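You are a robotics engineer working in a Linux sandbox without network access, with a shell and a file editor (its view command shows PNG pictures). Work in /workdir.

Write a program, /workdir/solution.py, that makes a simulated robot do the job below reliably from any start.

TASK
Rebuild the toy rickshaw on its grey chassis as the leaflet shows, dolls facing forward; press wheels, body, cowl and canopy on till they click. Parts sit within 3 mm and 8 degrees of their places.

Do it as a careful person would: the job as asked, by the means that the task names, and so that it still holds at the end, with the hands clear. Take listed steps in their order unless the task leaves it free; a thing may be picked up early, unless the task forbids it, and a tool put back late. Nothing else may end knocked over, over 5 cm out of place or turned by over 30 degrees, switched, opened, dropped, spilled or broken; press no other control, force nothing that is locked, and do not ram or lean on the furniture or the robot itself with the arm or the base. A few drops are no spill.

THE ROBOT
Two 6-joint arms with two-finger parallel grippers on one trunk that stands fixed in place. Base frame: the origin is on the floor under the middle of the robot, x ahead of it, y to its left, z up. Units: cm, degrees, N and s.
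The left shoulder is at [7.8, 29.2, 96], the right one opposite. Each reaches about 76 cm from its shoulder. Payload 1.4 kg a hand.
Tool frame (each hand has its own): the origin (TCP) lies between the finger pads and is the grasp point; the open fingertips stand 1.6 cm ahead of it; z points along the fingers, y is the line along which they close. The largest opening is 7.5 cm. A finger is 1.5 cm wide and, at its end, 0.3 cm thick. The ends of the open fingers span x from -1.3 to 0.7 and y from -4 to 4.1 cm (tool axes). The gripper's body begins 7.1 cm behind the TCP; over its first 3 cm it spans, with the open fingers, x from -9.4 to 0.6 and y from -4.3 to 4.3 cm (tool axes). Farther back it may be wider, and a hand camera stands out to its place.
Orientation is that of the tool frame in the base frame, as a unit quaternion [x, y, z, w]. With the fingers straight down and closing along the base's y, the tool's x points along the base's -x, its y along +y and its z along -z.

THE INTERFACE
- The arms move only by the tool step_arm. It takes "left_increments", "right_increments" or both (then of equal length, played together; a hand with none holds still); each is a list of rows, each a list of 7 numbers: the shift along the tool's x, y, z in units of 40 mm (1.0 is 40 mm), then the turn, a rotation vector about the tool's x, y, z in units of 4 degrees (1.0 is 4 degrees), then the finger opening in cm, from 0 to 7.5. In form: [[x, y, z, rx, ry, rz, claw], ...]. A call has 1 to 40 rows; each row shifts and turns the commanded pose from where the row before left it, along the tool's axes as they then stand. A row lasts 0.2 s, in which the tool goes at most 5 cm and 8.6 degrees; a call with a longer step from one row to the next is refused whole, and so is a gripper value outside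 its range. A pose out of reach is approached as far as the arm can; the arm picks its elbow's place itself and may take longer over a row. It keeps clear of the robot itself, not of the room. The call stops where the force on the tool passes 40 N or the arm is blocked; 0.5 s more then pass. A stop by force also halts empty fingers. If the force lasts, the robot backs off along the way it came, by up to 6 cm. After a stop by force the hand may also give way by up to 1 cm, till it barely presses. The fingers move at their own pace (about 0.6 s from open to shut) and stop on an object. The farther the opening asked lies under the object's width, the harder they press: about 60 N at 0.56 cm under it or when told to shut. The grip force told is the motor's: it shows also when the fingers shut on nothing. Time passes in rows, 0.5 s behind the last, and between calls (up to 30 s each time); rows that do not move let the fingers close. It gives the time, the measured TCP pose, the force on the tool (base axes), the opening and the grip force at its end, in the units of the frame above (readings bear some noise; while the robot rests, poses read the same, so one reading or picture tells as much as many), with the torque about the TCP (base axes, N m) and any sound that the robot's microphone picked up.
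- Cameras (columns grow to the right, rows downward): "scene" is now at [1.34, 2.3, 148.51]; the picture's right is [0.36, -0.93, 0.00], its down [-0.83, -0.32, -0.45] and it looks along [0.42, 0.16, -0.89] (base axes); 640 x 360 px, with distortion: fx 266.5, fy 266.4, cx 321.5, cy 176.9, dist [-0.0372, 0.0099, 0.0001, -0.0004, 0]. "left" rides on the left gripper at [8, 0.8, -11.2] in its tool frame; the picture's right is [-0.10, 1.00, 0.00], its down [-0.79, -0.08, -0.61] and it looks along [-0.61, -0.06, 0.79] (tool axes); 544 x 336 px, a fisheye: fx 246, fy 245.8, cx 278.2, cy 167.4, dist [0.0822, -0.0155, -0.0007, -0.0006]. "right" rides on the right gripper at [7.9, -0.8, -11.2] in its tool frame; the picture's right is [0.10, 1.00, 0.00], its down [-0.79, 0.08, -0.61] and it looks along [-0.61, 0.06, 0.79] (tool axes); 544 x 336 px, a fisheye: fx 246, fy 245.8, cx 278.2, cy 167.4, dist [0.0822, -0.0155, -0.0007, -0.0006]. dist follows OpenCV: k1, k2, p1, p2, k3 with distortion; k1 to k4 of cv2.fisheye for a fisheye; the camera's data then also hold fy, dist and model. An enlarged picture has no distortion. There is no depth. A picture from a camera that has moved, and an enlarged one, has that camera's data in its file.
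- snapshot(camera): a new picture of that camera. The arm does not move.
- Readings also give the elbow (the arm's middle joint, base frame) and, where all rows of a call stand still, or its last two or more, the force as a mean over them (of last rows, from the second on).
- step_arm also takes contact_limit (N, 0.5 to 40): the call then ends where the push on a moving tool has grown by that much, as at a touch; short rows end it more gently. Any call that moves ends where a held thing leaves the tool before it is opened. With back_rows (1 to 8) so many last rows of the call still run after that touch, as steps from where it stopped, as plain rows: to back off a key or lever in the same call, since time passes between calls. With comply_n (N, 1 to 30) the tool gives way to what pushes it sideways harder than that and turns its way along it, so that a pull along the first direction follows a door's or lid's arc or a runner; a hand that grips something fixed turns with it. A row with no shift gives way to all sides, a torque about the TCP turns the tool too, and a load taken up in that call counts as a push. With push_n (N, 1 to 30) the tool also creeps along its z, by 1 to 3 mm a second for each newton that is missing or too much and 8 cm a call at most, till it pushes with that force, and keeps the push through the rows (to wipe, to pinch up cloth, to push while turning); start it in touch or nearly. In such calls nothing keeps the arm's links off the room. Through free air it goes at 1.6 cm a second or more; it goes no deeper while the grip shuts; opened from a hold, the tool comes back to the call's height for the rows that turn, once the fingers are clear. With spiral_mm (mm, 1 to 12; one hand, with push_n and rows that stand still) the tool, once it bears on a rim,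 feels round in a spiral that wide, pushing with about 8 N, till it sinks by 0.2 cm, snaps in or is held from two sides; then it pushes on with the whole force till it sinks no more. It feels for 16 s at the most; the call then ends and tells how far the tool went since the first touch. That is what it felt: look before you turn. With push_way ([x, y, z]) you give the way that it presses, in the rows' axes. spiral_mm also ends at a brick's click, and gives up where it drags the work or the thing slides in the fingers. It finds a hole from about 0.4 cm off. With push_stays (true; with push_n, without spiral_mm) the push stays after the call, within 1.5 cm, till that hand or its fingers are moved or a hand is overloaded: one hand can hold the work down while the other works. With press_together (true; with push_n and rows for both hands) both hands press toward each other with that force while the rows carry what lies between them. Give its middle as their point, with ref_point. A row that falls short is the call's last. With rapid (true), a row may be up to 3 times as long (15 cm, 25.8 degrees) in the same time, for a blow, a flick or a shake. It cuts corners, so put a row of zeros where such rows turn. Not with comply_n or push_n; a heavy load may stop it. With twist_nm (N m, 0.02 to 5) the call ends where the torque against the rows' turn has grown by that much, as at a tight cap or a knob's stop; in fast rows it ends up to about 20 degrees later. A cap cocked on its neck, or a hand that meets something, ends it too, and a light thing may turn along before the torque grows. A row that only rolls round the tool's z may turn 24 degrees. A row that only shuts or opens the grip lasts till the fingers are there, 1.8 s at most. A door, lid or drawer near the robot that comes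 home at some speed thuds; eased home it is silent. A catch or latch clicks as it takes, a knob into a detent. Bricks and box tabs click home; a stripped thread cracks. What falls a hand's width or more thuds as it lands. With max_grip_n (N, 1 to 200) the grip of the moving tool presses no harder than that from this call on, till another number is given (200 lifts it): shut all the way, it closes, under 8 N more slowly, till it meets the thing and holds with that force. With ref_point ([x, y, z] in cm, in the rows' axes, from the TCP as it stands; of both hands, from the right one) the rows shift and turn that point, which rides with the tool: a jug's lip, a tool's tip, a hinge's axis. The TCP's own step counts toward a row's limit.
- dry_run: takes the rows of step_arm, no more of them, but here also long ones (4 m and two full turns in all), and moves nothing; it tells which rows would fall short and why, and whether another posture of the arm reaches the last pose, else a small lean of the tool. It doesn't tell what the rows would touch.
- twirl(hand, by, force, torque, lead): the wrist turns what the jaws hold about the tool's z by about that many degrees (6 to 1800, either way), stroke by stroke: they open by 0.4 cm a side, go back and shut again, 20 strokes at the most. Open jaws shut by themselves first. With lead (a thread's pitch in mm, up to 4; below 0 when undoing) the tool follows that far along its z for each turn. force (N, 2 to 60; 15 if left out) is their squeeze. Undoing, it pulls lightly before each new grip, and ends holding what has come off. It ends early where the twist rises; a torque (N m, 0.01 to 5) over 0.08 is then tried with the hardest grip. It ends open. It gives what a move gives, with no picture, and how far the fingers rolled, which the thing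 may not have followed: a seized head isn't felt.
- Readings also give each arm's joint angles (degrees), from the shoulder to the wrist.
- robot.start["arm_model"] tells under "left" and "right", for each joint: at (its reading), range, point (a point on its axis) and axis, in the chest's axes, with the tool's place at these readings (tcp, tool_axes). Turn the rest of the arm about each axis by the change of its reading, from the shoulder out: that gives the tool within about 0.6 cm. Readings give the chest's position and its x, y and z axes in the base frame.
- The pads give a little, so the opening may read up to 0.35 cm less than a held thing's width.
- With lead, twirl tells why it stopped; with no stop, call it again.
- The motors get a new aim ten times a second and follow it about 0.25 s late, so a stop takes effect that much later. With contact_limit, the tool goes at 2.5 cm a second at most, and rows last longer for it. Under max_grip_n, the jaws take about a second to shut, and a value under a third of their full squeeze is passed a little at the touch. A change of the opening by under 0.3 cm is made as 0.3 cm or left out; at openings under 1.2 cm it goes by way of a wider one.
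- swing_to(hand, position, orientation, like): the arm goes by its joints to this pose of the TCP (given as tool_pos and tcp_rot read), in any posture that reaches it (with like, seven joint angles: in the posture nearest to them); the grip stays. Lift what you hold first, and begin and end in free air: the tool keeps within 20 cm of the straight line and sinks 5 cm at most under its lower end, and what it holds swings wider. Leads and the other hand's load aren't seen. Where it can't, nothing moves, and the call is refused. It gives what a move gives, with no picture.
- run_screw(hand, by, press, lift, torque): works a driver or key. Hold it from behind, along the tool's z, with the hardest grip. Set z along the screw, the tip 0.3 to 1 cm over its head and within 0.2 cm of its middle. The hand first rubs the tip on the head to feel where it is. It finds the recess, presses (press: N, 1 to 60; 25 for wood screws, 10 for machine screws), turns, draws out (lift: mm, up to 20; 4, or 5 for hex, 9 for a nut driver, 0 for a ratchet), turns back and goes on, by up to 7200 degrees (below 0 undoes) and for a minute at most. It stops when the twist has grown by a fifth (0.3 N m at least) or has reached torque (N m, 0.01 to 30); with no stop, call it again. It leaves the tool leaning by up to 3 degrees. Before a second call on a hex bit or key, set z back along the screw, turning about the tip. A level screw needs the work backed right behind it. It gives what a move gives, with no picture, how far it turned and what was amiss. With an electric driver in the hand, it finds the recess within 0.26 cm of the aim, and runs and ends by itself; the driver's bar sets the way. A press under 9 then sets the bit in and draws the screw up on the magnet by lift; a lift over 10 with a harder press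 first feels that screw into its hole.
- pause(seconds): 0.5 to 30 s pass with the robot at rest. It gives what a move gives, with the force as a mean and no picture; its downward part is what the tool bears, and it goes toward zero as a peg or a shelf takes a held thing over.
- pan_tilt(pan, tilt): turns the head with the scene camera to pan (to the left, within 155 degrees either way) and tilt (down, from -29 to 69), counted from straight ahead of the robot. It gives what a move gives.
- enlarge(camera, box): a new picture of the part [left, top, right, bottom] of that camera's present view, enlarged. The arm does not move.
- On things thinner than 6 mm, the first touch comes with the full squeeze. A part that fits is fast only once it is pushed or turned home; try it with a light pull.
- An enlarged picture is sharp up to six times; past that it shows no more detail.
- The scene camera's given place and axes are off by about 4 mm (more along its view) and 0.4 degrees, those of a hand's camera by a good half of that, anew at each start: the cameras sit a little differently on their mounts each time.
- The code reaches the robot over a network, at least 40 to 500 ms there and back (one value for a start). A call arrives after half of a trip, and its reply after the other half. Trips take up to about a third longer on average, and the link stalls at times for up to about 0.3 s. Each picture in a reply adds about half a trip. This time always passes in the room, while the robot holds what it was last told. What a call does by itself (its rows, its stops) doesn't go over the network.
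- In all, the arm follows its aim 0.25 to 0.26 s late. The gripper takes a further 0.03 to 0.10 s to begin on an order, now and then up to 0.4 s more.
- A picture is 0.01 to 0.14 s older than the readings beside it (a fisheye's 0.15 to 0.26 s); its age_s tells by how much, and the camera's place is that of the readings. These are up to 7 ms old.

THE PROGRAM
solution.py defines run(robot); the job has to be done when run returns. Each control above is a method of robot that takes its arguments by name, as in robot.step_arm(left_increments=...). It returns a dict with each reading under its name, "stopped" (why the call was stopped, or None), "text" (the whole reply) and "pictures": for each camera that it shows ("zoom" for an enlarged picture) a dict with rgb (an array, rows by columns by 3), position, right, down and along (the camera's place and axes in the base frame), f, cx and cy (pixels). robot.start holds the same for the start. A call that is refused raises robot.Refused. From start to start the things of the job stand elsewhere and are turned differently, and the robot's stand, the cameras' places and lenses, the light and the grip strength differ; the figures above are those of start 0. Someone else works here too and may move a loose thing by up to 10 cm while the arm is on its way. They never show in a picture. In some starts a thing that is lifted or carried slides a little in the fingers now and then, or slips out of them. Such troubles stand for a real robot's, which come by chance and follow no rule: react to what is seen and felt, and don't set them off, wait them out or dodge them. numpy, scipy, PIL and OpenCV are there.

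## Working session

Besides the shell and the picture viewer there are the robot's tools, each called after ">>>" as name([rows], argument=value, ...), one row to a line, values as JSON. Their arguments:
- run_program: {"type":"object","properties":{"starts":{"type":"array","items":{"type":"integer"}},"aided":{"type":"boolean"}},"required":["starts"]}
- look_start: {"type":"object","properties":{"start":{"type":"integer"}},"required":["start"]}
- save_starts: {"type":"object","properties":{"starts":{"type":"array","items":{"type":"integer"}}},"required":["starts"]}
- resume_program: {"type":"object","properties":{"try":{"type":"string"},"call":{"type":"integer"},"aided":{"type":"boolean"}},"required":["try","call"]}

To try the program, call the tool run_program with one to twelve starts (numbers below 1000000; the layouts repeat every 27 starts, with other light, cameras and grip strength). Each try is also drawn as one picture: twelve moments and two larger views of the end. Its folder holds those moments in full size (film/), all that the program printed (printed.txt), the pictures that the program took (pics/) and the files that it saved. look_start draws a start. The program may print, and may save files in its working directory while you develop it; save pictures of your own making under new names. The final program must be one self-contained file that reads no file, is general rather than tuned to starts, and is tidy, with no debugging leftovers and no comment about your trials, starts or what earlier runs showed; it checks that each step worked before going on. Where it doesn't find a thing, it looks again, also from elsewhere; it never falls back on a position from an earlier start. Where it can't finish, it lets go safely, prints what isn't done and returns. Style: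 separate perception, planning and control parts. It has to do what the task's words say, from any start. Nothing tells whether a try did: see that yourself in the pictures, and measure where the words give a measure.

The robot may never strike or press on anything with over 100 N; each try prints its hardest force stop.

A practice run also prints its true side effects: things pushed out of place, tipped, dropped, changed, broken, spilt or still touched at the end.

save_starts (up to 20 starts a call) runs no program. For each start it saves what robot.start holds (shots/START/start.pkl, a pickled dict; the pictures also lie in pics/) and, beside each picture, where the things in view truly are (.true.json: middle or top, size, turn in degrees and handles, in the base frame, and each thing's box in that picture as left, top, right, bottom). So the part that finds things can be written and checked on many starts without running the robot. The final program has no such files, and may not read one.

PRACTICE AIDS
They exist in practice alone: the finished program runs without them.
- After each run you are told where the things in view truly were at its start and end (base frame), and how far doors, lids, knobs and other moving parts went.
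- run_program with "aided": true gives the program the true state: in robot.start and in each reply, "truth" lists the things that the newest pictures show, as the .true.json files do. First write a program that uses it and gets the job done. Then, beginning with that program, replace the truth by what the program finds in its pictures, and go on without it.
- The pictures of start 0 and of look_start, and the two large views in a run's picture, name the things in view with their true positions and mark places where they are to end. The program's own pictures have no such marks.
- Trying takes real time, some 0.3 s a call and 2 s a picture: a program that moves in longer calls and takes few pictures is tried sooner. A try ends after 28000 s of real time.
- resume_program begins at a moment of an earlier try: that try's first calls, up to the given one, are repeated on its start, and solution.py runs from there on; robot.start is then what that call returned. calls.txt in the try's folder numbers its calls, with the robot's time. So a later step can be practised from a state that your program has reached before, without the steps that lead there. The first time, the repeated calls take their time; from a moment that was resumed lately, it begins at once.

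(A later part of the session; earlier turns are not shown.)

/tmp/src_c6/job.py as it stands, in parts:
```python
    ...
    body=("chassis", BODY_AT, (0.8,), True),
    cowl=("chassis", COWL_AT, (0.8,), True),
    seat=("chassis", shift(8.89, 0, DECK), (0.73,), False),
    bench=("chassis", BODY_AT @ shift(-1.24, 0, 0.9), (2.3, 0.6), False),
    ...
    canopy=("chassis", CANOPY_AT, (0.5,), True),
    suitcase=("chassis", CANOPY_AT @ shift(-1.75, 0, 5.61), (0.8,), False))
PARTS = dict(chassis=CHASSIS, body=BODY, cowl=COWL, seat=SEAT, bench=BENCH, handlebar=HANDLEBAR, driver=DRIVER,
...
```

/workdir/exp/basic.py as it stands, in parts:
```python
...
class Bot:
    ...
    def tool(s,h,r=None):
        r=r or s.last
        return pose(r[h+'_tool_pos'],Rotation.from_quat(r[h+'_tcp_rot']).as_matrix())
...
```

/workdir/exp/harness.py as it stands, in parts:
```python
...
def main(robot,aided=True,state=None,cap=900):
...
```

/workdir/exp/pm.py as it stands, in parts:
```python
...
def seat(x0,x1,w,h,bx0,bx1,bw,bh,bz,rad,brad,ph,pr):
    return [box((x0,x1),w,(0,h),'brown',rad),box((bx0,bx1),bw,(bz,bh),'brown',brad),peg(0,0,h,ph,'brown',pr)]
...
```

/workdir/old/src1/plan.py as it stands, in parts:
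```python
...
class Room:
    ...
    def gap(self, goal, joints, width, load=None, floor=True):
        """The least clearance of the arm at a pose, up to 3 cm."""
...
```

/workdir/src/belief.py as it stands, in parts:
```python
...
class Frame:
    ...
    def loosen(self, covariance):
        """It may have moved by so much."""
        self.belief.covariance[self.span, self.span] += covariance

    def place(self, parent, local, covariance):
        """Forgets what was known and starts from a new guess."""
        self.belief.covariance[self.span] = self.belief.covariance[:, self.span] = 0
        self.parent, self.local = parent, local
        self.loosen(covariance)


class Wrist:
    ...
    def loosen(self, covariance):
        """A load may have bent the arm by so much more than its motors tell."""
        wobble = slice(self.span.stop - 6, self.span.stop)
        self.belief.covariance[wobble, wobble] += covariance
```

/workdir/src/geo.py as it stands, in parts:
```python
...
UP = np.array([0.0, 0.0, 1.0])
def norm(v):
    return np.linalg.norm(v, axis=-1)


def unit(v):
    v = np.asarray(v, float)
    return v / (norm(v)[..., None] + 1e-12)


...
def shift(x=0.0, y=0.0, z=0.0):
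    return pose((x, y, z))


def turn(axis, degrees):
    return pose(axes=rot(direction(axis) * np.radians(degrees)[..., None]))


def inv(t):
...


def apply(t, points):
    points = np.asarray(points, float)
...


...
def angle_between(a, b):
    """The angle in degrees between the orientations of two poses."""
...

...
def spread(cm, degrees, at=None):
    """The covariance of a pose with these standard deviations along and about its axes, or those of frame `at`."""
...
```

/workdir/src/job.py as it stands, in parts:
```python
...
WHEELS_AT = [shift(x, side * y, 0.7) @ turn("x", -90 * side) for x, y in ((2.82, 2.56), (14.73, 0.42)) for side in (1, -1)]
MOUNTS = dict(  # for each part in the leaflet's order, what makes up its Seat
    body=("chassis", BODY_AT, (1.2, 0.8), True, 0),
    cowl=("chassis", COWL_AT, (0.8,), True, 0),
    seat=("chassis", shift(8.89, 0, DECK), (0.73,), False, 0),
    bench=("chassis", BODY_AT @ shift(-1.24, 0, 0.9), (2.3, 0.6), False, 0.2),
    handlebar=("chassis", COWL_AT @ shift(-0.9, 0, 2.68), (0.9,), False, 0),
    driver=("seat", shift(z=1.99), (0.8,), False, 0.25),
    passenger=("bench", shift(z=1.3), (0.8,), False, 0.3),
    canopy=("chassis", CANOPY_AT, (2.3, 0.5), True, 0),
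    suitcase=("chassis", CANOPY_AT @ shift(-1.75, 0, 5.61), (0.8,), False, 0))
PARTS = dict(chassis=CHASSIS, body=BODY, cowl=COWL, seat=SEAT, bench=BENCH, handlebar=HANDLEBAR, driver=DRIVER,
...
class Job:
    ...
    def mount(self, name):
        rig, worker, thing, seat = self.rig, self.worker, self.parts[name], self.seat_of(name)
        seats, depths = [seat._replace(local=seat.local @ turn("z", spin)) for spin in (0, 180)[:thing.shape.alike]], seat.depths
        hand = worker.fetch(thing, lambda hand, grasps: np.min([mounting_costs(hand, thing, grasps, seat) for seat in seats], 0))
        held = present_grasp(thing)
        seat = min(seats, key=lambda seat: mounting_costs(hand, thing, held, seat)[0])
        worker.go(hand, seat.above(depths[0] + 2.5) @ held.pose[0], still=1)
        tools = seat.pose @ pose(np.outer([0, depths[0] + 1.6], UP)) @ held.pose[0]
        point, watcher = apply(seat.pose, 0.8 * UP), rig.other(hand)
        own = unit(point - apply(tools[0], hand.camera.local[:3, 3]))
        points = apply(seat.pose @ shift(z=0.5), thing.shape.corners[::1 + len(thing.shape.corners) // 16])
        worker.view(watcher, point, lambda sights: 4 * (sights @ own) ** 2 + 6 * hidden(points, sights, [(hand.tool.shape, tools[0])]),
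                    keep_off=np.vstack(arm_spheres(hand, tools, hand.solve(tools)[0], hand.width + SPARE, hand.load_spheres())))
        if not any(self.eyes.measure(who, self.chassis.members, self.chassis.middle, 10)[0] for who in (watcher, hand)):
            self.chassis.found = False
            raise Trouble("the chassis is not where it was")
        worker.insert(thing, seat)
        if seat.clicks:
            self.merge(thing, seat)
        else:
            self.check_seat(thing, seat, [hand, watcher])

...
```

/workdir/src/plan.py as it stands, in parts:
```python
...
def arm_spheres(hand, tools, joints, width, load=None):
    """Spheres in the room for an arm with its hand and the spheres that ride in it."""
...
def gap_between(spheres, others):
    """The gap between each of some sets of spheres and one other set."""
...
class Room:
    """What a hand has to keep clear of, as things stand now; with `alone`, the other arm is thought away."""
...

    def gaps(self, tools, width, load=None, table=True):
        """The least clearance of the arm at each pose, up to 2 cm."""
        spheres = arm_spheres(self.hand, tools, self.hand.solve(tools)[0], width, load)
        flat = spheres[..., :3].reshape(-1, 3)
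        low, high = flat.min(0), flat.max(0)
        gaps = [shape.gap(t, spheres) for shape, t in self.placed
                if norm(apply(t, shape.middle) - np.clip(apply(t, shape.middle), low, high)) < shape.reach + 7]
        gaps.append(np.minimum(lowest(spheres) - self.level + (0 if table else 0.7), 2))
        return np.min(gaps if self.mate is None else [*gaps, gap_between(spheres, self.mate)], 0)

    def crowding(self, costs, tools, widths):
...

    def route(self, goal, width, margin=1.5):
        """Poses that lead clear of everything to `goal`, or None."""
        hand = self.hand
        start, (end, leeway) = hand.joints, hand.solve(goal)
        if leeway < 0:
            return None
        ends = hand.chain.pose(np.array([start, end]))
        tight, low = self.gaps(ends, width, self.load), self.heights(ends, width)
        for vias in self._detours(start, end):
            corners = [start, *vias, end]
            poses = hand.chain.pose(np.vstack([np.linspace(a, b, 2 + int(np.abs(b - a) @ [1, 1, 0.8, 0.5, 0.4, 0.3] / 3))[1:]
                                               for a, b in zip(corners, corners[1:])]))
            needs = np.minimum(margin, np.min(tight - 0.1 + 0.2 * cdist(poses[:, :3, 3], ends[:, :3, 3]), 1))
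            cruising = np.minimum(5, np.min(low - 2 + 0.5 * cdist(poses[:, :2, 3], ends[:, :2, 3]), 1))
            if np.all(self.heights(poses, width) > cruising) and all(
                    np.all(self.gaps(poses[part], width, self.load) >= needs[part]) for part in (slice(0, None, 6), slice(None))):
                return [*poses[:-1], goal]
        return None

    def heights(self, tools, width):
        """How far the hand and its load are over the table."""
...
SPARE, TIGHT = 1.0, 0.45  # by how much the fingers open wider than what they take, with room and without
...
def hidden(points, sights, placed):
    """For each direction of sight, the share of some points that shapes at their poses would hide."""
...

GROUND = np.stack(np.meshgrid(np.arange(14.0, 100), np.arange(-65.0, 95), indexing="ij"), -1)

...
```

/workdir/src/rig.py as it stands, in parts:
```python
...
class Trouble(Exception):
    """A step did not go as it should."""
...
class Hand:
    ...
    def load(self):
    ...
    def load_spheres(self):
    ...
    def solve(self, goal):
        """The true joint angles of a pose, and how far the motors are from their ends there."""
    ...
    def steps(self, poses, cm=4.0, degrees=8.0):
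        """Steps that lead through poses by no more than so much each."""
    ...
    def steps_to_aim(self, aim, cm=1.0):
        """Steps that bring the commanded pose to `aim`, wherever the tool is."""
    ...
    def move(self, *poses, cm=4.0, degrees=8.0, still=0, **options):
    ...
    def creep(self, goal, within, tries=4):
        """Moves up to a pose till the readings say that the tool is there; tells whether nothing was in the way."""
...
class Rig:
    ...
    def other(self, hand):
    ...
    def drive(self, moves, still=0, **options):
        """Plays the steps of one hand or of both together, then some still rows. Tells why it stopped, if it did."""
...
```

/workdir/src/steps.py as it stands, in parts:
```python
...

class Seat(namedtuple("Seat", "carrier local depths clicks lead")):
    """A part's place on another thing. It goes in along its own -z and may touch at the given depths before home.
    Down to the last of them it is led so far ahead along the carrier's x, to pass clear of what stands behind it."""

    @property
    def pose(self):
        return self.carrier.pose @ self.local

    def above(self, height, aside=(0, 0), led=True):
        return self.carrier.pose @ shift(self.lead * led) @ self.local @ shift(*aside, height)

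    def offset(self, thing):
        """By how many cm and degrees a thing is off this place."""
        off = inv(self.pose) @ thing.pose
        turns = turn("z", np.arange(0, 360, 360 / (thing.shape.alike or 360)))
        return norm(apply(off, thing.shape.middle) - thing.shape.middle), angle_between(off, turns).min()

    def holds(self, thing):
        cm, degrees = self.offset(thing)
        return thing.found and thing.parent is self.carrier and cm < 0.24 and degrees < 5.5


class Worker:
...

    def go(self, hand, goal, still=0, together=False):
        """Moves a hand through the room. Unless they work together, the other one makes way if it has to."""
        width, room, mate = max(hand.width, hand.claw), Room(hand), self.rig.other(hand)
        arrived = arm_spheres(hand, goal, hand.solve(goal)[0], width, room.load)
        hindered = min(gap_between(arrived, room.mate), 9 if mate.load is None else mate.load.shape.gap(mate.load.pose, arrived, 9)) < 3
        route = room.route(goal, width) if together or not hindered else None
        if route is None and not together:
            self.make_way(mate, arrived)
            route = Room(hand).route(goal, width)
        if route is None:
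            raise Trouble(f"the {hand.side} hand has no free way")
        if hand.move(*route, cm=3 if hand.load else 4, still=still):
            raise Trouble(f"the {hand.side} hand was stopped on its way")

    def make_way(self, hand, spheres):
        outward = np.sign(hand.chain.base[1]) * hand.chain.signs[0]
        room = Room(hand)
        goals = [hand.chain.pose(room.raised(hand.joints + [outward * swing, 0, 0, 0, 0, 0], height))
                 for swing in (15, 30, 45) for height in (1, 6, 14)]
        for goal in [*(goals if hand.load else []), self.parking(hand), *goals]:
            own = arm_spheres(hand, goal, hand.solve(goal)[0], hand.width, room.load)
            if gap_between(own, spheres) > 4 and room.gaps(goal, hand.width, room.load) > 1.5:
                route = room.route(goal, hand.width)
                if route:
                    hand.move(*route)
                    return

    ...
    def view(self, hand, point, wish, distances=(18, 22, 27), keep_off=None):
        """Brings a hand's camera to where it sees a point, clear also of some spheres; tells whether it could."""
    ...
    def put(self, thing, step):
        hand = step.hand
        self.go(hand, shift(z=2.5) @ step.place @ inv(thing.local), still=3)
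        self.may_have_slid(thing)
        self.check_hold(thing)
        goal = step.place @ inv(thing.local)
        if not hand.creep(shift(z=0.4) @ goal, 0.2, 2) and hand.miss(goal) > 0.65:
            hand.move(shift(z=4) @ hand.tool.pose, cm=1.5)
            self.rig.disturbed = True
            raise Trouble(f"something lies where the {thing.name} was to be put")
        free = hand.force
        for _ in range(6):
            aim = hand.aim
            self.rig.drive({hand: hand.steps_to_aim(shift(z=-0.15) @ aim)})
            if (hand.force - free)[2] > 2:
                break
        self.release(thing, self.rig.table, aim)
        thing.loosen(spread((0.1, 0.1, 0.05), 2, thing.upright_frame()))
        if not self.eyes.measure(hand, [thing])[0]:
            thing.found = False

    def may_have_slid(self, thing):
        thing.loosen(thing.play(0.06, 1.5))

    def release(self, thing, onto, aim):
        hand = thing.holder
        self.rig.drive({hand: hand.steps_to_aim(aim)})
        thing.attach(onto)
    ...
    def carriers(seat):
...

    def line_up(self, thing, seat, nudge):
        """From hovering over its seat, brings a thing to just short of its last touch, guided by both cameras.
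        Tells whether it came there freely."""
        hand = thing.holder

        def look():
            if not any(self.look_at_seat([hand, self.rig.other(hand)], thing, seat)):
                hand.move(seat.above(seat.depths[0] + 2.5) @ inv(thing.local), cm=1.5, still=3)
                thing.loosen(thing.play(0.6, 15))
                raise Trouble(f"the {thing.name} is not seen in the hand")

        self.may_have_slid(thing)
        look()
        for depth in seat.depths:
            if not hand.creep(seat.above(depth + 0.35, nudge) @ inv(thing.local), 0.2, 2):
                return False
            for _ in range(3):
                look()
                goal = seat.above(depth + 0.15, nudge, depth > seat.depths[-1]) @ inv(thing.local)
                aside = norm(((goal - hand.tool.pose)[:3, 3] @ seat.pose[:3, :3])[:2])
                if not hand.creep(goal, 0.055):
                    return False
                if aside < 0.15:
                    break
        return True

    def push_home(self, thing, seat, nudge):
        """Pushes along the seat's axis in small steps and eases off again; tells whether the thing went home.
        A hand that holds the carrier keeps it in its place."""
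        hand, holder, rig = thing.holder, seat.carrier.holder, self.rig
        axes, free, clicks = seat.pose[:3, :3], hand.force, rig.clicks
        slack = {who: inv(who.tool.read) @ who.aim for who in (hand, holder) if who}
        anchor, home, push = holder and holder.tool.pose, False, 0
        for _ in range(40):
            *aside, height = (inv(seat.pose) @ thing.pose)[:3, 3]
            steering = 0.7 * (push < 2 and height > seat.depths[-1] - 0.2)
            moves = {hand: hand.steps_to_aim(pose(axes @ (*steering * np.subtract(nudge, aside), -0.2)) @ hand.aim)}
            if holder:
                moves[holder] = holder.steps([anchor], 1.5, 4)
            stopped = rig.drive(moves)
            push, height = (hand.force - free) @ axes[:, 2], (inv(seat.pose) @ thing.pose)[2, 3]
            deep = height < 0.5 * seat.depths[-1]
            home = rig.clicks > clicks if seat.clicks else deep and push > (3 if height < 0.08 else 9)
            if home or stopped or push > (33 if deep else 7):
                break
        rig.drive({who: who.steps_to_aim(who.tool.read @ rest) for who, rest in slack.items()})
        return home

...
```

View /tmp/a.png

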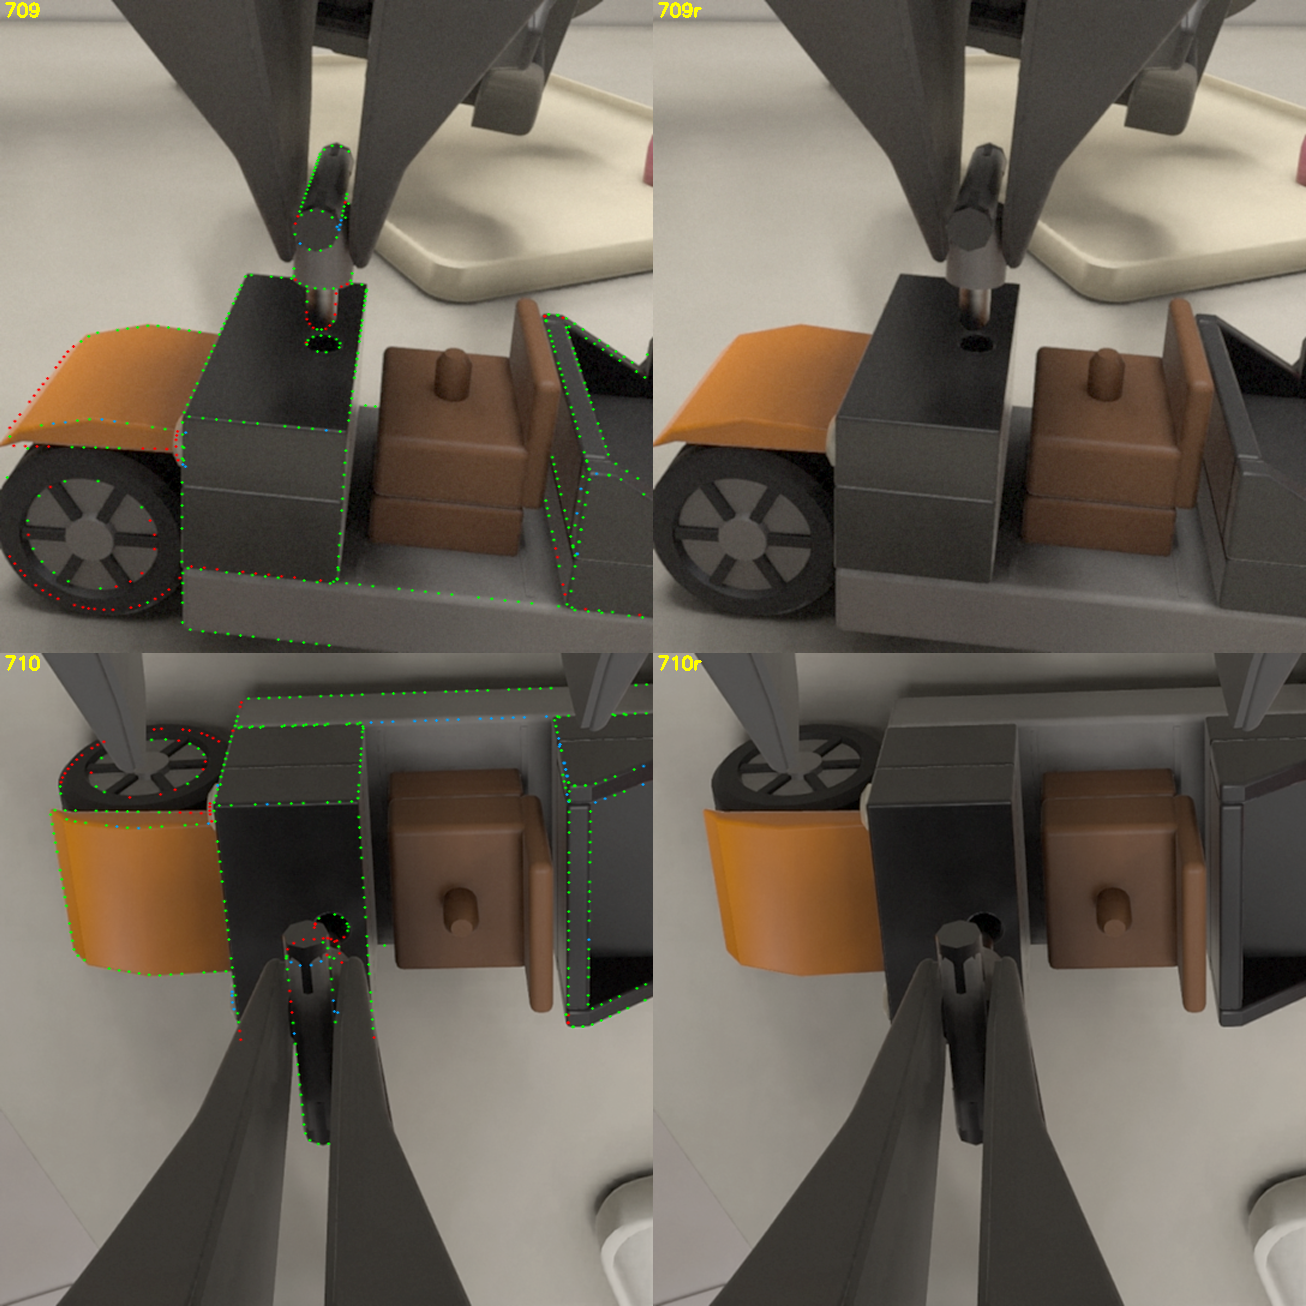

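```bash
cd /workdir; python - <<'E'
def sub(f,*pairs):
    s=open(f).read()
    for a,b in pairs:
        assert s.count(a)==1,(f,a,s.count(a)); s=s.replace(a,b)
    open(f,'w').write(s)
open('/tmp/sub.py','w').write('''def sub(f,*pairs):
    s=open(f).read()
    for a,b in pairs:
        assert s.count(a)==1,(f,a,s.count(a)); s=s.replace(a,b)
    open(f,'w').write(s)
def between(f,a,b,new):
    s=open(f).read(); i=s.index(a); j=s.index(b,i) if b else len(s); open(f,'w').write(s[:i]+new+s[j:])
''')
exec(open('/tmp/sub.py').read())
sub('src/steps.py',
('''class Seat(namedtuple("Seat", "carrier local depths clicks lead")):
    """A part's place on another thing. It goes in along its own -z and may touch at the given depths before home.
    Down to the last of them it is led so far ahead along the carrier's x, to pass clear of what stands behind it."""
''','''class Seat(namedtuple("Seat", "carrier local depths clicks lead via", defaults=[0, ()])):
    """A part's place on another thing. It goes in along its own -z and may touch at the given depths before home.
    Down to the last of them it is led so far ahead along the carrier's x, to pass clear of what stands behind it.
    If the first is too tight to be hit, it is edged past that by way of some poses."""
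'''))
between('src/steps.py','    def go(self','    def make_way','''    def go(self, hand, goal, still=0, together=False):
        """Moves a hand through the room. Unless they work together, the other one makes way if it has to."""
        width, room, mate = max(hand.width, hand.claw), Room(hand), self.rig.other(hand)
        arrived = arm_spheres(hand, goal, hand.solve(goal)[0], width, room.load)
        hindered = min(gap_between(arrived, room.mate), 9 if mate.load is None else mate.load.shape.gap(mate.load.pose, arrived, 9)) < 3
        for berth in (3.5, 8):
            route = Room(hand).route(goal, width, berth) if together or not hindered else None
            if route is None and not together:
                self.make_way(mate, arrived)
                route = Room(hand).route(goal, width, berth)
            route = route or Room(hand).route(goal, width, 1.5)
            if route is None:
                raise Trouble(f"the {hand.side} hand has no free way")
            if not hand.move(*route, cm=3 if hand.load else 4, still=still):
                return
        raise Trouble(f"the {hand.side} hand was stopped on its way")

''')
between('src/steps.py','        self.may_have_slid(thing)\n        look()','    def push_home','''        self.may_have_slid(thing)
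        look()
        for gate, depth in enumerate(seat.depths):
            if gate == 1 and len(seat.via):
                hand.move(*(seat.pose @ seat.via @ inv(thing.local)), cm=0.12, degrees=1.5, still=2, contact_limit=14)
                self.jostled(seat, 0.25)
            elif not hand.creep(seat.above(depth + 0.35, aim) @ inv(thing.local), 0.2, 2):
                return False
            for _ in range(3):
                look()
                goal = seat.above(depth + 0.15, aim, depth > seat.depths[-1]) @ inv(thing.local)
                aside = norm(((goal - hand.tool.pose)[:3, 3] @ seat.pose[:3, :3])[:2])
                if not hand.creep(goal, 0.055):
                    return False
                if aside < 0.15:
                    break
        return True

    def jostled(self, seat, cm):
        """The vehicle may have been pushed by so much at a seat."""
        base = self.carriers(seat)[0]
        base.loosen(spread((cm, cm, 0.03), (0.3, 0.3, 0.6 + 5 * cm), inv(base.pose) @ seat.pose))

''')
between('src/steps.py','    def push_home',None,'''    def push_home(self, thing, seat, aim, misses):
        """Pushes along the seat's axis in small steps and eases off again; tells whether the thing went home.
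        A hand that holds the carrier keeps it in its place. Where the thing bears on the rim is added to `misses`."""
        hand, holder, rig = thing.holder, seat.carrier.holder, self.rig
        axes, free, clicks = seat.pose[:3, :3], hand.force, rig.clicks
        slack = {who: inv(who.tool.read) @ who.aim for who in (hand, holder) if who}
        anchor, home, push, touches = holder and holder.tool.pose, False, 0, []
        for _ in range(40):
            *aside, height = (inv(seat.pose) @ thing.pose)[:3, 3]
            steering = 0.7 * (push < 2 and height > seat.depths[-1] - 0.2)
            moves = {hand: hand.steps_to_aim(pose(axes @ (*steering * (aim - aside), -0.2)) @ hand.aim)}
            if holder:
                moves[holder] = holder.steps([anchor], 1.5, 4)
            stopped = rig.drive(moves)
            push, (*aside, height) = (hand.force - free) @ axes[:, 2], (inv(seat.pose) @ thing.pose)[:3, 3]
            touches += [aside] * (push > 1.5 and height > seat.depths[-1] - 0.25)
            deep = height < 0.5 * seat.depths[-1]
            home = rig.clicks > clicks if seat.clicks else deep and push > (3 if height < 0.08 else 9)
            if home or stopped or push > (33 if deep else 12 if height < seat.depths[-1] - 0.25 else 6.5):
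                break
        rig.drive({who: who.steps_to_aim(who.tool.read @ rest) for who, rest in slack.items()})
        misses += touches[:1]
        return home

    def insert(self, thing, seat):
        """Brings a held thing into its seat and lets go of it."""
        hand, clicks, misses = thing.holder, self.rig.clicks, []
        self.go(hand, seat.above(seat.depths[0] + 1.6) @ inv(thing.local), still=3, together=True)
        for _ in range(8):
            aim = likeliest_aim(misses)
            if self.line_up(thing, seat, aim) and self.push_home(thing, seat, aim, misses) or seat.clicks and self.rig.clicks > clicks:
                break
            entered = (inv(seat.pose) @ thing.pose)[2, 3] < seat.depths[-1] + 0.1
            way = [seat.above(seat.depths[-1] + 0.3, led=False), seat.above(seat.depths[0] + 0.9)]
            hand.move(*(way[0 if entered else 1:] @ inv(thing.local)), cm=1, still=3)
            self.jostled(seat, 0.1)
        else:
            thing.failures.append((hand, inv(thing.local)))
            raise Trouble(f"the {thing.name} does not go home")
        self.release(thing, seat.carrier, hand.aim)
        self.jostled(seat, 0.08)
''')
sub('src/steps.py',('def line_up(self, thing, seat, nudge)','def line_up(self, thing, seat, aim)'))
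sub('src/plan.py',
('''    def gaps(self, tools, width, load=None, table=True):
        """The least clearance of the arm at each pose, up to 2 cm."""
''','''    def gaps(self, tools, width, load=None, table=True):
        """The least clearance of the arm at each pose, up to 2 cm."""
        return self.clearances(tools, width, load, table).min(0)

    def clearances(self, tools, width, load=None, table=True):
        """How far the arm is at each pose from the things, and from the other arm."""
'''),
('''        return np.min(gaps if self.mate is None else [*gaps, gap_between(spheres, self.mate)], 0)
''','''        return np.array([np.min(gaps, 0), gaps[-1] + 9 if self.mate is None else gap_between(spheres, self.mate)])
'''),
('''    def route(self, goal, width, margin=1.5):
        """Poses that lead clear of everything to `goal`, or None."""''','''    def route(self, goal, width, berth=3.5):
        """Poses that lead to `goal` clear of everything, and by so much of the other arm; or None."""'''),
('''        tight, low = self.gaps(ends, width, self.load), self.heights(ends, width)''','''        tight, low = self.clearances(ends, width, self.load), self.heights(ends, width)'''),
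('''            needs = np.minimum(margin, np.min(tight - 0.1 + 0.2 * cdist(poses[:, :3, 3], ends[:, :3, 3]), 1))
''','''            away = cdist(poses[:, :3, 3], ends[:, :3, 3]) + angle_between(poses[:, None], ends) / 20
            needs = np.minimum([[1.5], [berth]], np.min(tight[:, None] - 0.1 + 0.2 * away, 2))
'''),
('''                    np.all(self.gaps(poses[part], width, self.load) >= needs[part]) for part in (slice(0, None, 6), slice(None))):''',
'''                    np.all(self.clearances(poses[::stride], width, self.load) >= needs[:, ::stride]) for stride in (6, 1)):'''),
('''GROUND = np.stack(''','''def likeliest_aim(misses):
    """By how much a seat most likely lies beside where it is seen, given the places at which a part has missed it."""
    spots = np.stack(np.meshgrid(*[np.linspace(-0.4, 0.4, 33)] * 2), -1).reshape(-1, 2)
    hits = np.exp(-(cdist(spots, np.vstack([spots, *misses])) / 0.13) ** 2)
    odds = np.exp(-0.5 * (norm(spots) / 0.12) ** 2) * np.prod(1 - 0.7 * hits[:, len(spots):], 1)
    return spots[np.argmax(odds @ hits[:, :len(spots)])]


GROUND = np.stack('''))
sub('src/job.py',
('''MOUNTS = dict(''','''EDGEWISE = np.array([shift(0, y, z) @ turn("x", roll) for y, z, roll in ((0.3, 1.5, 0), (0.3, 1.25, 7), (-0.15, 1.25, 7), (-0.3, 0.98, 0))])
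MOUNTS = dict('''),
('(1.2, 0.8), True, 0),','(1.35, 0.8), True, 0, EDGEWISE),'),
('COWL_AT, (0.8,), True, 0)','COWL_AT, (0.8,), True)'),('(0.73,), False, 0)','(0.73,), False)'),('(0.9,), False, 0)','(0.98,), False)'),
('(2.3, 0.5), True, 0)','(2.3, 0.5), True)'),('(0.8,), False, 0))','(0.8,), False))'))
between('src/job.py',"        point, watcher = apply(seat.pose","        if not any(self.eyes.measure",'''        point, watcher = apply(seat.pose, 0.8 * UP), rig.other(hand)
        own = unit((point - apply(tools[0], hand.camera.local[:3, 3])) * [1, 1, 0])
        points = apply(seat.above(depths[-1]), thing.shape.corners[::1 + len(thing.shape.corners) // 16])
        screens = [(hand.tool.shape, shift(z=depths[-1]) @ tools[0]), *((part.shape, part.pose) for part in self.chassis.members)]
        worker.view(watcher, point, lambda sights: 5 * ((sights @ own) ** 2 + sights[:, 2] ** 2) + 6 * hidden(points, sights, screens),
                    keep_off=np.vstack(arm_spheres(hand, tools, hand.solve(tools)[0], hand.width + SPARE, hand.load_spheres())))
''')
E
cat > solution.py <<'E'
import sys; sys.path.insert(0,'/workdir/exp'); import harness
def run(robot): harness.main(robot,state='/workdir/runs/026_start13/state_733.pkl',cap=1500)
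E
python -c "
import sys; sys.path.insert(0,'exp'); from harness import *
m=[]
for i in range(7): a=likeliest_aim(m); m.append(a); print(a,end=' ')
"
```

```text
[0. 0.] [0. 0.] [0. 0.] [ 0.08 -0.08] [-0.1   0.08] [0.1  0.12] [-0.1  -0.12] 
```

```bash
cd /workdir; sed -i 's/norm(spots) \/ 0.12) \*\* 2) \* np.prod(1 - 0.7 \*/norm(spots) \/ 0.15) ** 2) * np.prod(1 - 0.85 */' src/plan.py; python -c "
import sys; sys.path.insert(0,'exp'); from harness import *
m=[]
for i in range(7): a=likeliest_aim(m); m.append(a); print(a,end=' ')
"
```

```text
[0. 0.] [ 0.   -0.05] [0.   0.12] [-0.15 -0.05] [ 0.18 -0.03] [ 0.03 -0.2 ] [-0.15  0.12] 
```

>>> resume_program(try="026_start13", call=733, aided=true)

```text
start 13: the program crashed; ended at 723 s after 24 calls; force stops 0; side effects: auto body is still touched; picture: runs/030_start13/film.png
truly, at the start (base frame, cm): rickshaw chassis middle [42.0, 6.2, 75.0], turned -96.0 degrees; rear bench middle [53.5, 32.8, 76.4], turned -87.0 degrees; passenger doll middle [53.9, 24.8, 76.4], turned -87.0 degrees; driver seat middle [41.9, -10.2, 76.0], turned -89.0 degrees; driver doll middle [59.8, -21.1, 76.0], turned 38.0 degrees; handlebar middle [44.9, -16.3, 75.7], turned 158.0 degrees; toy suitcase middle [42.1, -31.4, 75.2], turned -89.0 degrees; rickshaw wheel middle [43.0, 43.8, 74.9], turned -87.0 degrees; rickshaw wheel middle [43.3, 36.8, 74.9], turned -87.0 degrees; rickshaw wheel middle [43.6, 29.8, 74.9], turned -87.0 degrees; rickshaw wheel middle [43.9, 22.8, 74.9], turned -87.0 degrees; rear body middle [53.1, 42.4, 76.0], turned -87.0 degrees; front cowl middle [52.2, -11.4, 75.7], turned -89.0 degrees; rickshaw canopy middle [53.2, -30.0, 77.5], turned 4.0 degrees; white parts tray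 middle [47.2, -21.3, 74.8], turned -89.0 degrees; cream parts tray middle [49.3, 33.6, 74.7], turned -87.0 degrees
truly, at the end (base frame, cm): rickshaw chassis middle [37.5, 6.4, 76.0], turned 141.0 degrees; rear bench middle [53.5, 32.8, 76.4], turned -87.0 degrees; passenger doll middle [53.9, 24.8, 76.4], turned -87.0 degrees; driver seat middle [41.9, -10.2, 76.0], turned -89.0 degrees; driver doll middle [59.8, -21.1, 76.0], turned 38.0 degrees; handlebar middle [44.9, -16.3, 75.7], turned 158.0 degrees; toy suitcase middle [42.1, -31.4, 75.2], turned -89.0 degrees; rickshaw wheel middle [32.7, 11.6, 75.7], turned 141.0 degrees; rickshaw wheel middle [31.4, 10.1, 75.7], turned -39.0 degrees; rickshaw wheel middle [43.1, 5.8, 75.7], turned -39.0 degrees; rickshaw wheel middle [39.2, 1.0, 75.7], turned -39.0 degrees; rear body middle [40.8, 3.8, 78.6], turned 140.0 degrees; front cowl middle [52.2, -11.4, 75.7], turned -89.0 degrees; rickshaw canopy middle [53.2, -30.0, 77.5], turned 4.0 degrees; white parts tray middle [47.2, -21.3, 74.8], turned -89.0 degrees; cream parts tray middle [49.3, 33.6, 74.7], turned -87.0 degrees
Traceback (most recent call last):
  File "solution.py", line 2, in run
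    def run(robot): harness.main(robot,state='/workdir/runs/026_start13/state_733.pkl',cap=1500)
                    ~~~~~~~~~~~~^^^^^^^^^^^^^^^^^^^^^^^^^^^^^^^^^^^^^^^^^^^^^^^^^^^^^^^^^^^^^^^^
  File "/workdir/exp/harness.py", line 117, in main
    try: job.run()
         ~~~~~~~^^
  File "/workdir/src/job.py", line 60, in run
    self.attempt(label)
    ~~~~~~~~~~~~^^^^^^^
  File "/workdir/exp/harness.py", line 40, in f
    r=g(self,*a,**kw)
  File "/workdir/src/job.py", line 69, in attempt
    action(*arguments)
    ~~~~~~^^^^^^^^^^^^
  File "/workdir/src/job.py", line 169, in mount
    worker.insert(thing, seat)
    ~~~~~~~~~~~~~^^^^^^^^^^^^^
  File "/workdir/src/steps.py", line 342, in insert
    if self.line_up(thing, seat, aim) and self.push_home(thing, seat, aim, misses) or seat.clicks and self.rig.clicks > clicks:
                                          ~~~~~~~~~~~~~~^^^^^^^^^^^^^^^^^^^^^^^^^^
  File "/workdir/exp/harness.py", line 40, in f
    r=g(self,*a,**kw)
  File "/workdir/src/steps.py", line 327, in push_home
    touches += [aside] * (push > 1.5 and height > seat.depths[-1] - 0.25)
               ~~~~~~~~^~~~~~~~~~~~~~~~~~~~~~~~~~~~~~~~~~~~~~~~~~~~~~~~~~
TypeError: can't multiply sequence by non-int of type 'numpy.bool'
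```

```bash
cd /workdir; grep -v "PAUSE\|STOP\|see\|grip\|^       " runs/030_start13/log.txt | cut -c1-200 | sed 's/  */ /g' | head -90
```

```text
CHECKPOINT mount_the_body call 733 clock 688.5 cpu 1
 view 736 right True [ 33. -22.38 82.57]
 push 756 body off [ 0.01 -0.03 0.91 -0.23 -0.16 0.05]
Traceback (most recent call last):
 File "/workdir/exp/harness.py", line 117, in main
 try: job.run()
 File "/workdir/src/job.py", line 60, in run
 self.attempt(label)
 ~~~~~~~~~~~~^^^^^^^
 File "/workdir/exp/harness.py", line 40, in f
 r=g(self,*a,**kw)
 File "/workdir/src/job.py", line 69, in attempt
 action(*arguments)
 ~~~~~~^^^^^^^^^^^^
 File "/workdir/src/job.py", line 169, in mount
 worker.insert(thing, seat)
 ~~~~~~~~~~~~~^^^^^^^^^^^^^
 File "/workdir/src/steps.py", line 342, in insert
 if self.line_up(thing, seat, aim) and self.push_home(thing, seat, aim, misses) or seat.clicks and self.rig.clicks > clicks:
 File "/workdir/exp/harness.py", line 40, in f
 r=g(self,*a,**kw)
 File "/workdir/src/steps.py", line 327, in push_home
 touches += [aside] * (push > 1.5 and height > seat.depths[-1] - 0.25)
TypeError: can't multiply sequence by non-int of type 'numpy.bool'
```

```bash
cd /workdir; sed -i 's/touches += \[aside\] \* (push > 1.5 and height > seat.depths\[-1\] - 0.25)/if push > 1.5 and height > seat.depths[-1] - 0.25:\n                touches.append(aside)/' src/steps.py; grep -n "bool\|\] \* (" src/*.py | head; cat exp/fk.sh; sed -n 1,200p exp/fake.py | head -120
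```

```text
src/job.py:40:        return [*[("look around", self.look_around)] * (rig.site is None),
src/job.py:42:                *[("stand the chassis on its wheels", self.station)] * (not self.is_standing()),
src/kin.py:21:        wrist = self.points[5] + self.axes[5] * (self.axes[5] @ (self.points[4] - self.points[5]))
src/kin.py:66:        bend = np.degrees(np.angle(self.links[0] / self.links[1])) - self.signs[2] * (q[..., 2] - self.home[2])
src/kin.py:74:        levers = np.triu(np.tile([0, 14, 10, 4.5, 4, 7.5], (6, 1)))[..., None] * (places - points[:, None])
src/plan.py:406:    points, room, on_tray = np.dstack([GROUND, np.full(rig.ground.shape, rig.level)]), rig.ground, np.zeros(rig.ground.shape, bool)
src/plan.py:442:    best = np.zeros(costs.shape, bool)
src/steps.py:264:            thing.found = bool(thing.holder)
cd /workdir
(OMP_NUM_THREADS=1 python exp/fake.py q 0 1 2 3 4 5 6 7 8 > /tmp/f1.txt 2>&1 &  OMP_NUM_THREADS=1 python exp/fake.py q 9 10 11 12 13 14 15 16 > /tmp/f2.txt 2>&1; wait); cat /tmp/f1.txt /tmp/f2.txt | sed 's/tL:wheel tL:wheel tL:wheel tL:wheel/4W/; s/chassis/ch/g; s/handlebar/hb/g; s/passenger/pas/g; s/suitcase/su/g; s/canopy/can/g; s/driver/drv/g'
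"""kinematic stand-in for the robot: rows are followed exactly, no pictures"""
import sys,pickle,json,time
sys.path.insert(0,'/workdir/src'); sys.path.insert(0,'/workdir/exp')
from job import *
from scipy.spatial import Delaunay
np.set_printoptions(precision=2,suppress=True,linewidth=200)
NAMES={'rickshaw chassis':'chassis','rear bench':'bench','passenger doll':'passenger','driver seat':'seat','driver doll':'driver','handlebar':'handlebar','toy suitcase':'suitcase',
 'rickshaw wheel':'wheel','rear body':'body','front cowl':'cowl','rickshaw canopy':'canopy','white parts tray':'white','cream parts tray':'cream'}
def true_pose(t,shape):
    T=shift(*t['centre'])@turn('z',t['yaw'])
    if t['tilt']>60: T=T@turn('y',90)
    return T@shift(*-shape.middle)
def layout(s):
    T={}
    for c in ('left','right','scene'):
        for t in json.load(open(f'/workdir/shots/{s}/pics/000_{c}.true.json'))['things']: T[(t['name'],tuple(t['centre']))]=t
    T=list(T.values()); names=[t['name'] for t in T]; Z=list(layout(0)) if s else T
    def rel(a,b):
        A,B=[[t for t in Z if t['name']==n][0] for n in (a,b)]; mine=[t for t in T if t['name']==b][0]
        c=apply(shift(*mine['centre'])@turn('z',mine['yaw']-B['yaw']),np.array(A['centre'])-B['centre']); T.append(dict(A,centre=c,yaw=A['yaw']+mine['yaw']-B['yaw']))
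    if 'cream parts tray' not in names: rel('cream parts tray','rear body')
    if 'white parts tray' not in names: rel('white parts tray','front cowl')
    if names.count('rickshaw wheel')<4:
        T=[t for t in T if t['name']!='rickshaw wheel']; B=[t for t in Z if t['name']=='rear body'][0]; mine=[t for t in T if t['name']=='rear body'][0]
        for A in Z:
            if A['name']=='rickshaw wheel': T.append(dict(A,centre=apply(shift(*mine['centre'])@turn('z',mine['yaw']-B['yaw']),np.array(A['centre'])-B['centre'])))
    if 'handlebar' not in names: rel('handlebar','front cowl')
    return T
def inform(job,truth,cm=(.15,.15,.05),deg=(.3,.3,2),strip=12):
    rig=job.rig; wheels=list(job.wheels); trays=[]
    for t in truth:
        n=NAMES.get(t['name'])
        if n is None: continue
        th=wheels.pop() if n=='wheel' else job.parts[n] if n in job.parts else Thing(rig,n,TRAY)
        if th.shape is TRAY: trays.append(th)
        th.place(rig.table,inv(rig.table.pose)@true_pose(t,th.shape),spread(cm,deg)); th.found=True
        if n=='white': white=th
    back=max(23.8,*[apply(inv(white.pose),p.middle)[1]+9.65+2 for p in job.parts.values() if p.found and abs(apply(inv(white.pose),p.middle)[0])<18])
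    L=Thing(rig,'leaflet',LEAFLET); L.place(rig.table,shift(z=-white.local[2,3])@white.local@shift(0,back,0)@turn('z',90),spread(0,0)); L.found=True
    for t in truth:
        if 'leaflet' in t['name']: L.place(rig.table,shift(*t['centre'][:2],0)@turn('z',t['yaw']+90),spread(0,0))
    rig.belief.tell(None,rig.table,shift(0,0,74),.02,1)
    g=GROUND
    c=np.vstack([apply(t.pose,[(a*20,b,0) for a in(-1,1) for b in(-11-strip,15)])[:,:2] for t in trays]); E=ConvexHull(c).equations
    rig.ground=np.minimum(-(g@E[:,:2].T+E[:,2]).max(-1),g[...,0]-16)
class Fake:
    def __init__(s,n):
        s.start=pickle.load(open(f'/workdir/shots/{n}/start.pkl','rb')); s.r=dict(s.start); s.Refused=KeyError; s.ch={k:Chain(s.start,k) for k in('left','right')}; s.clock=0; s.n=0; s.pics=0
        s.T={k:s.ch[k].pose(np.array(s.r[k+'_joint angles'])[JOINTS]) for k in s.ch}; s.want=0; s.push=0
    def step_arm(s,**a):
        s.n+=1; s.r['heard']=None
        for k in s.ch:
            rows=a.get(k+'_increments')
            if rows:
                for r in rows:
                    assert norm(np.array(r[:3]))*4<5 and norm(np.array(r[3:6]))*4<8.6 and 0<=r[6]<=7.5
                    s.T[k]=s.T[k]@pose(np.array(r[:3])*4,rot(np.radians(r[3:6])*4))
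                    l=s.ch[k].leeway(s.ch[k].inverse(s.T[k]))
                    if l<-1: print('  !! leeway',k,round(l,1),s.ch[k].inverse(s.T[k]))
                h=[h for h in s.rig.hands if h.side==k][0]
                s.r[k+'_width']=r[6] if r[6]>0 else s.r[k+'_width'] if h.load else s.want-.09
                dt=.2*len(rows)+.6
            q=np.zeros(7); q[JOINTS]=s.ch[k].inverse(s.T[k])
            s.r.update({k+'_tool_pos':s.T[k][:3,3],k+'_tcp_rot':Rotation.from_matrix(s.T[k][:3,:3]).as_quat(),k+'_joint angles':q,k+'_contact_force':[0,0,0]})
        s.clock+=dt; s.r['stopped']=None; s.r['text']=''; return s.r
def fake_job(n,verbose=True,truth=None):
    robot=Fake(n); job=Job(robot); robot.rig=job.rig; inform(job,truth or layout(n)); W=job.worker; job.log=[]
    def measure(hand,things,*a,**k): robot.pics+=1; return [True]*len(things)
    job.eyes.measure=measure
    ci=W.close_in
    def close_in(thing,step): robot.want=step.width; ci(thing,step)
    W.close_in=close_in
    def push_home(thing,seat,nudge):
        h=thing.holder; h.move(seat.pose@inv(thing.local)); return True
    W.push_home=push_home
    for k in('take','put','hand_over'):
        def f(thing,step,k=k,g=getattr(W,k)):
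            job.log.append(f'{k[0]}{step.hand.side[0].upper()}:{thing.name}')
            if verbose: print('  ',k,thing.name,step.hand.side,'w',step.width,'at',apply(step.grasp,(0,0,1)),'z',step.grasp[:3,2],'x',step.grasp[:3,0],'' if step.place is None else step.place[:3,3])
            return g(thing,step)
        setattr(W,k,f)
    return robot,job
def why(job,th):
    rig=job.rig; G=grasps_of(th.shape); G=G._replace(pose=th.free_spin()@G.pose)
    for h in rig.hands:
        c=visit_costs(h,th.shape,G,th.pose[None])[0]; ok=np.flatnonzero(np.isfinite(c)); print(' ',h.side,'reachable',len(ok),'of',len(c))
        if not len(ok): continue
        tools=th.pose@G.pose[ok]; sp=arm_spheres(h,tools,h.solve(tools)[0],G.width[ok]+SPARE)
        gaps={o.name:o.shape.gap(o.pose,sp) for o in rig.things if o.found and o is not th}; m=np.min(list(gaps.values()),0)
        for i in np.argsort(-m)[:6]: print('    w',G.width[ok[i]],'z',tools[i,:3,2],'x',tools[i,:3,0],f'c {c[ok[i]]+G.cost[ok[i]]:.1f}',{k:round(float(v[i]),2) for k,v in gaps.items() if v[i]<.7})
if __name__=='__main__':
    for n in map(int,sys.argv[2:]):
        t0=time.time(); robot,job=fake_job(n,sys.argv[1]=='v'); job.choose_site(); err=''
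        try:
            for w in WHEELS_AT: job.mount_wheel(w)
            job.station()
            for m in MOUNTS: job.mount(m)
            job.finish()
        except Trouble as e: err='TROUBLE '+str(e)
        print(n,job.rig.site[:2,3],round(heading(job.chassis.pose[:3,0])),f'mem {__import__("resource").getrusage(0).ru_maxrss//1000} cpu {time.time()-t0:.0f} sim {robot.clock:.0f} calls {robot.n} pics {robot.pics}',' '.join(job.log),err,flush=True)
```

>>> resume_program(try="026_start13", call=733, aided=true)

```text
start 13: the program ran to its end; ended at 1494 s after 642 calls; force stops 0; side effects: none; picture: runs/031_start13/film.png
truly, at the start (base frame, cm): rickshaw chassis middle [42.0, 6.2, 75.0], turned -96.0 degrees; rear bench middle [53.5, 32.8, 76.4], turned -87.0 degrees; passenger doll middle [53.9, 24.8, 76.4], turned -87.0 degrees; driver seat middle [41.9, -10.2, 76.0], turned -89.0 degrees; driver doll middle [59.8, -21.1, 76.0], turned 38.0 degrees; handlebar middle [44.9, -16.3, 75.7], turned 158.0 degrees; toy suitcase middle [42.1, -31.4, 75.2], turned -89.0 degrees; rickshaw wheel middle [43.0, 43.8, 74.9], turned -87.0 degrees; rickshaw wheel middle [43.3, 36.8, 74.9], turned -87.0 degrees; rickshaw wheel middle [43.6, 29.8, 74.9], turned -87.0 degrees; rickshaw wheel middle [43.9, 22.8, 74.9], turned -87.0 degrees; rear body middle [53.1, 42.4, 76.0], turned -87.0 degrees; front cowl middle [52.2, -11.4, 75.7], turned -89.0 degrees; rickshaw canopy middle [53.2, -30.0, 77.5], turned 4.0 degrees; white parts tray middle [47.2, -21.3, 74.8], turned -89.0 degrees; cream parts tray middle [49.3, 33.6, 74.7], turned -87.0 degrees
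truly, at the end (base frame, cm): rickshaw chassis middle [37.9, 6.2, 76.0], turned 139.0 degrees; rear bench middle [42.1, 2.5, 79.1], turned 138.0 degrees; passenger doll middle [41.9, 2.8, 80.4], turned 139.0 degrees; driver seat middle [37.1, 6.9, 77.8], turned 138.0 degrees; driver doll middle [37.0, 7.1, 80.2], turned 137.0 degrees; handlebar middle [35.3, 8.5, 79.3], turned 153.0 degrees; toy suitcase middle [40.2, 4.2, 85.3], turned -41.0 degrees; rickshaw wheel middle [33.3, 11.6, 75.7], turned 139.0 degrees; rickshaw wheel middle [32.0, 10.1, 75.7], turned -41.0 degrees; rickshaw wheel middle [43.5, 5.4, 75.7], turned -42.0 degrees; rickshaw wheel middle [39.5, 0.8, 75.7], turned -42.0 degrees; rear body middle [41.1, 3.4, 77.8], turned 138.0 degrees; front cowl middle [33.8, 9.8, 77.5], turned 139.0 degrees; rickshaw canopy middle [38.9, 5.3, 82.1], turned 139.0 degrees; cream parts tray middle [49.3, 33.6, 74.7], turned -87.0 degrees; white parts tray middle [47.2, -21.3, 74.8], turned -89.0 degrees
```

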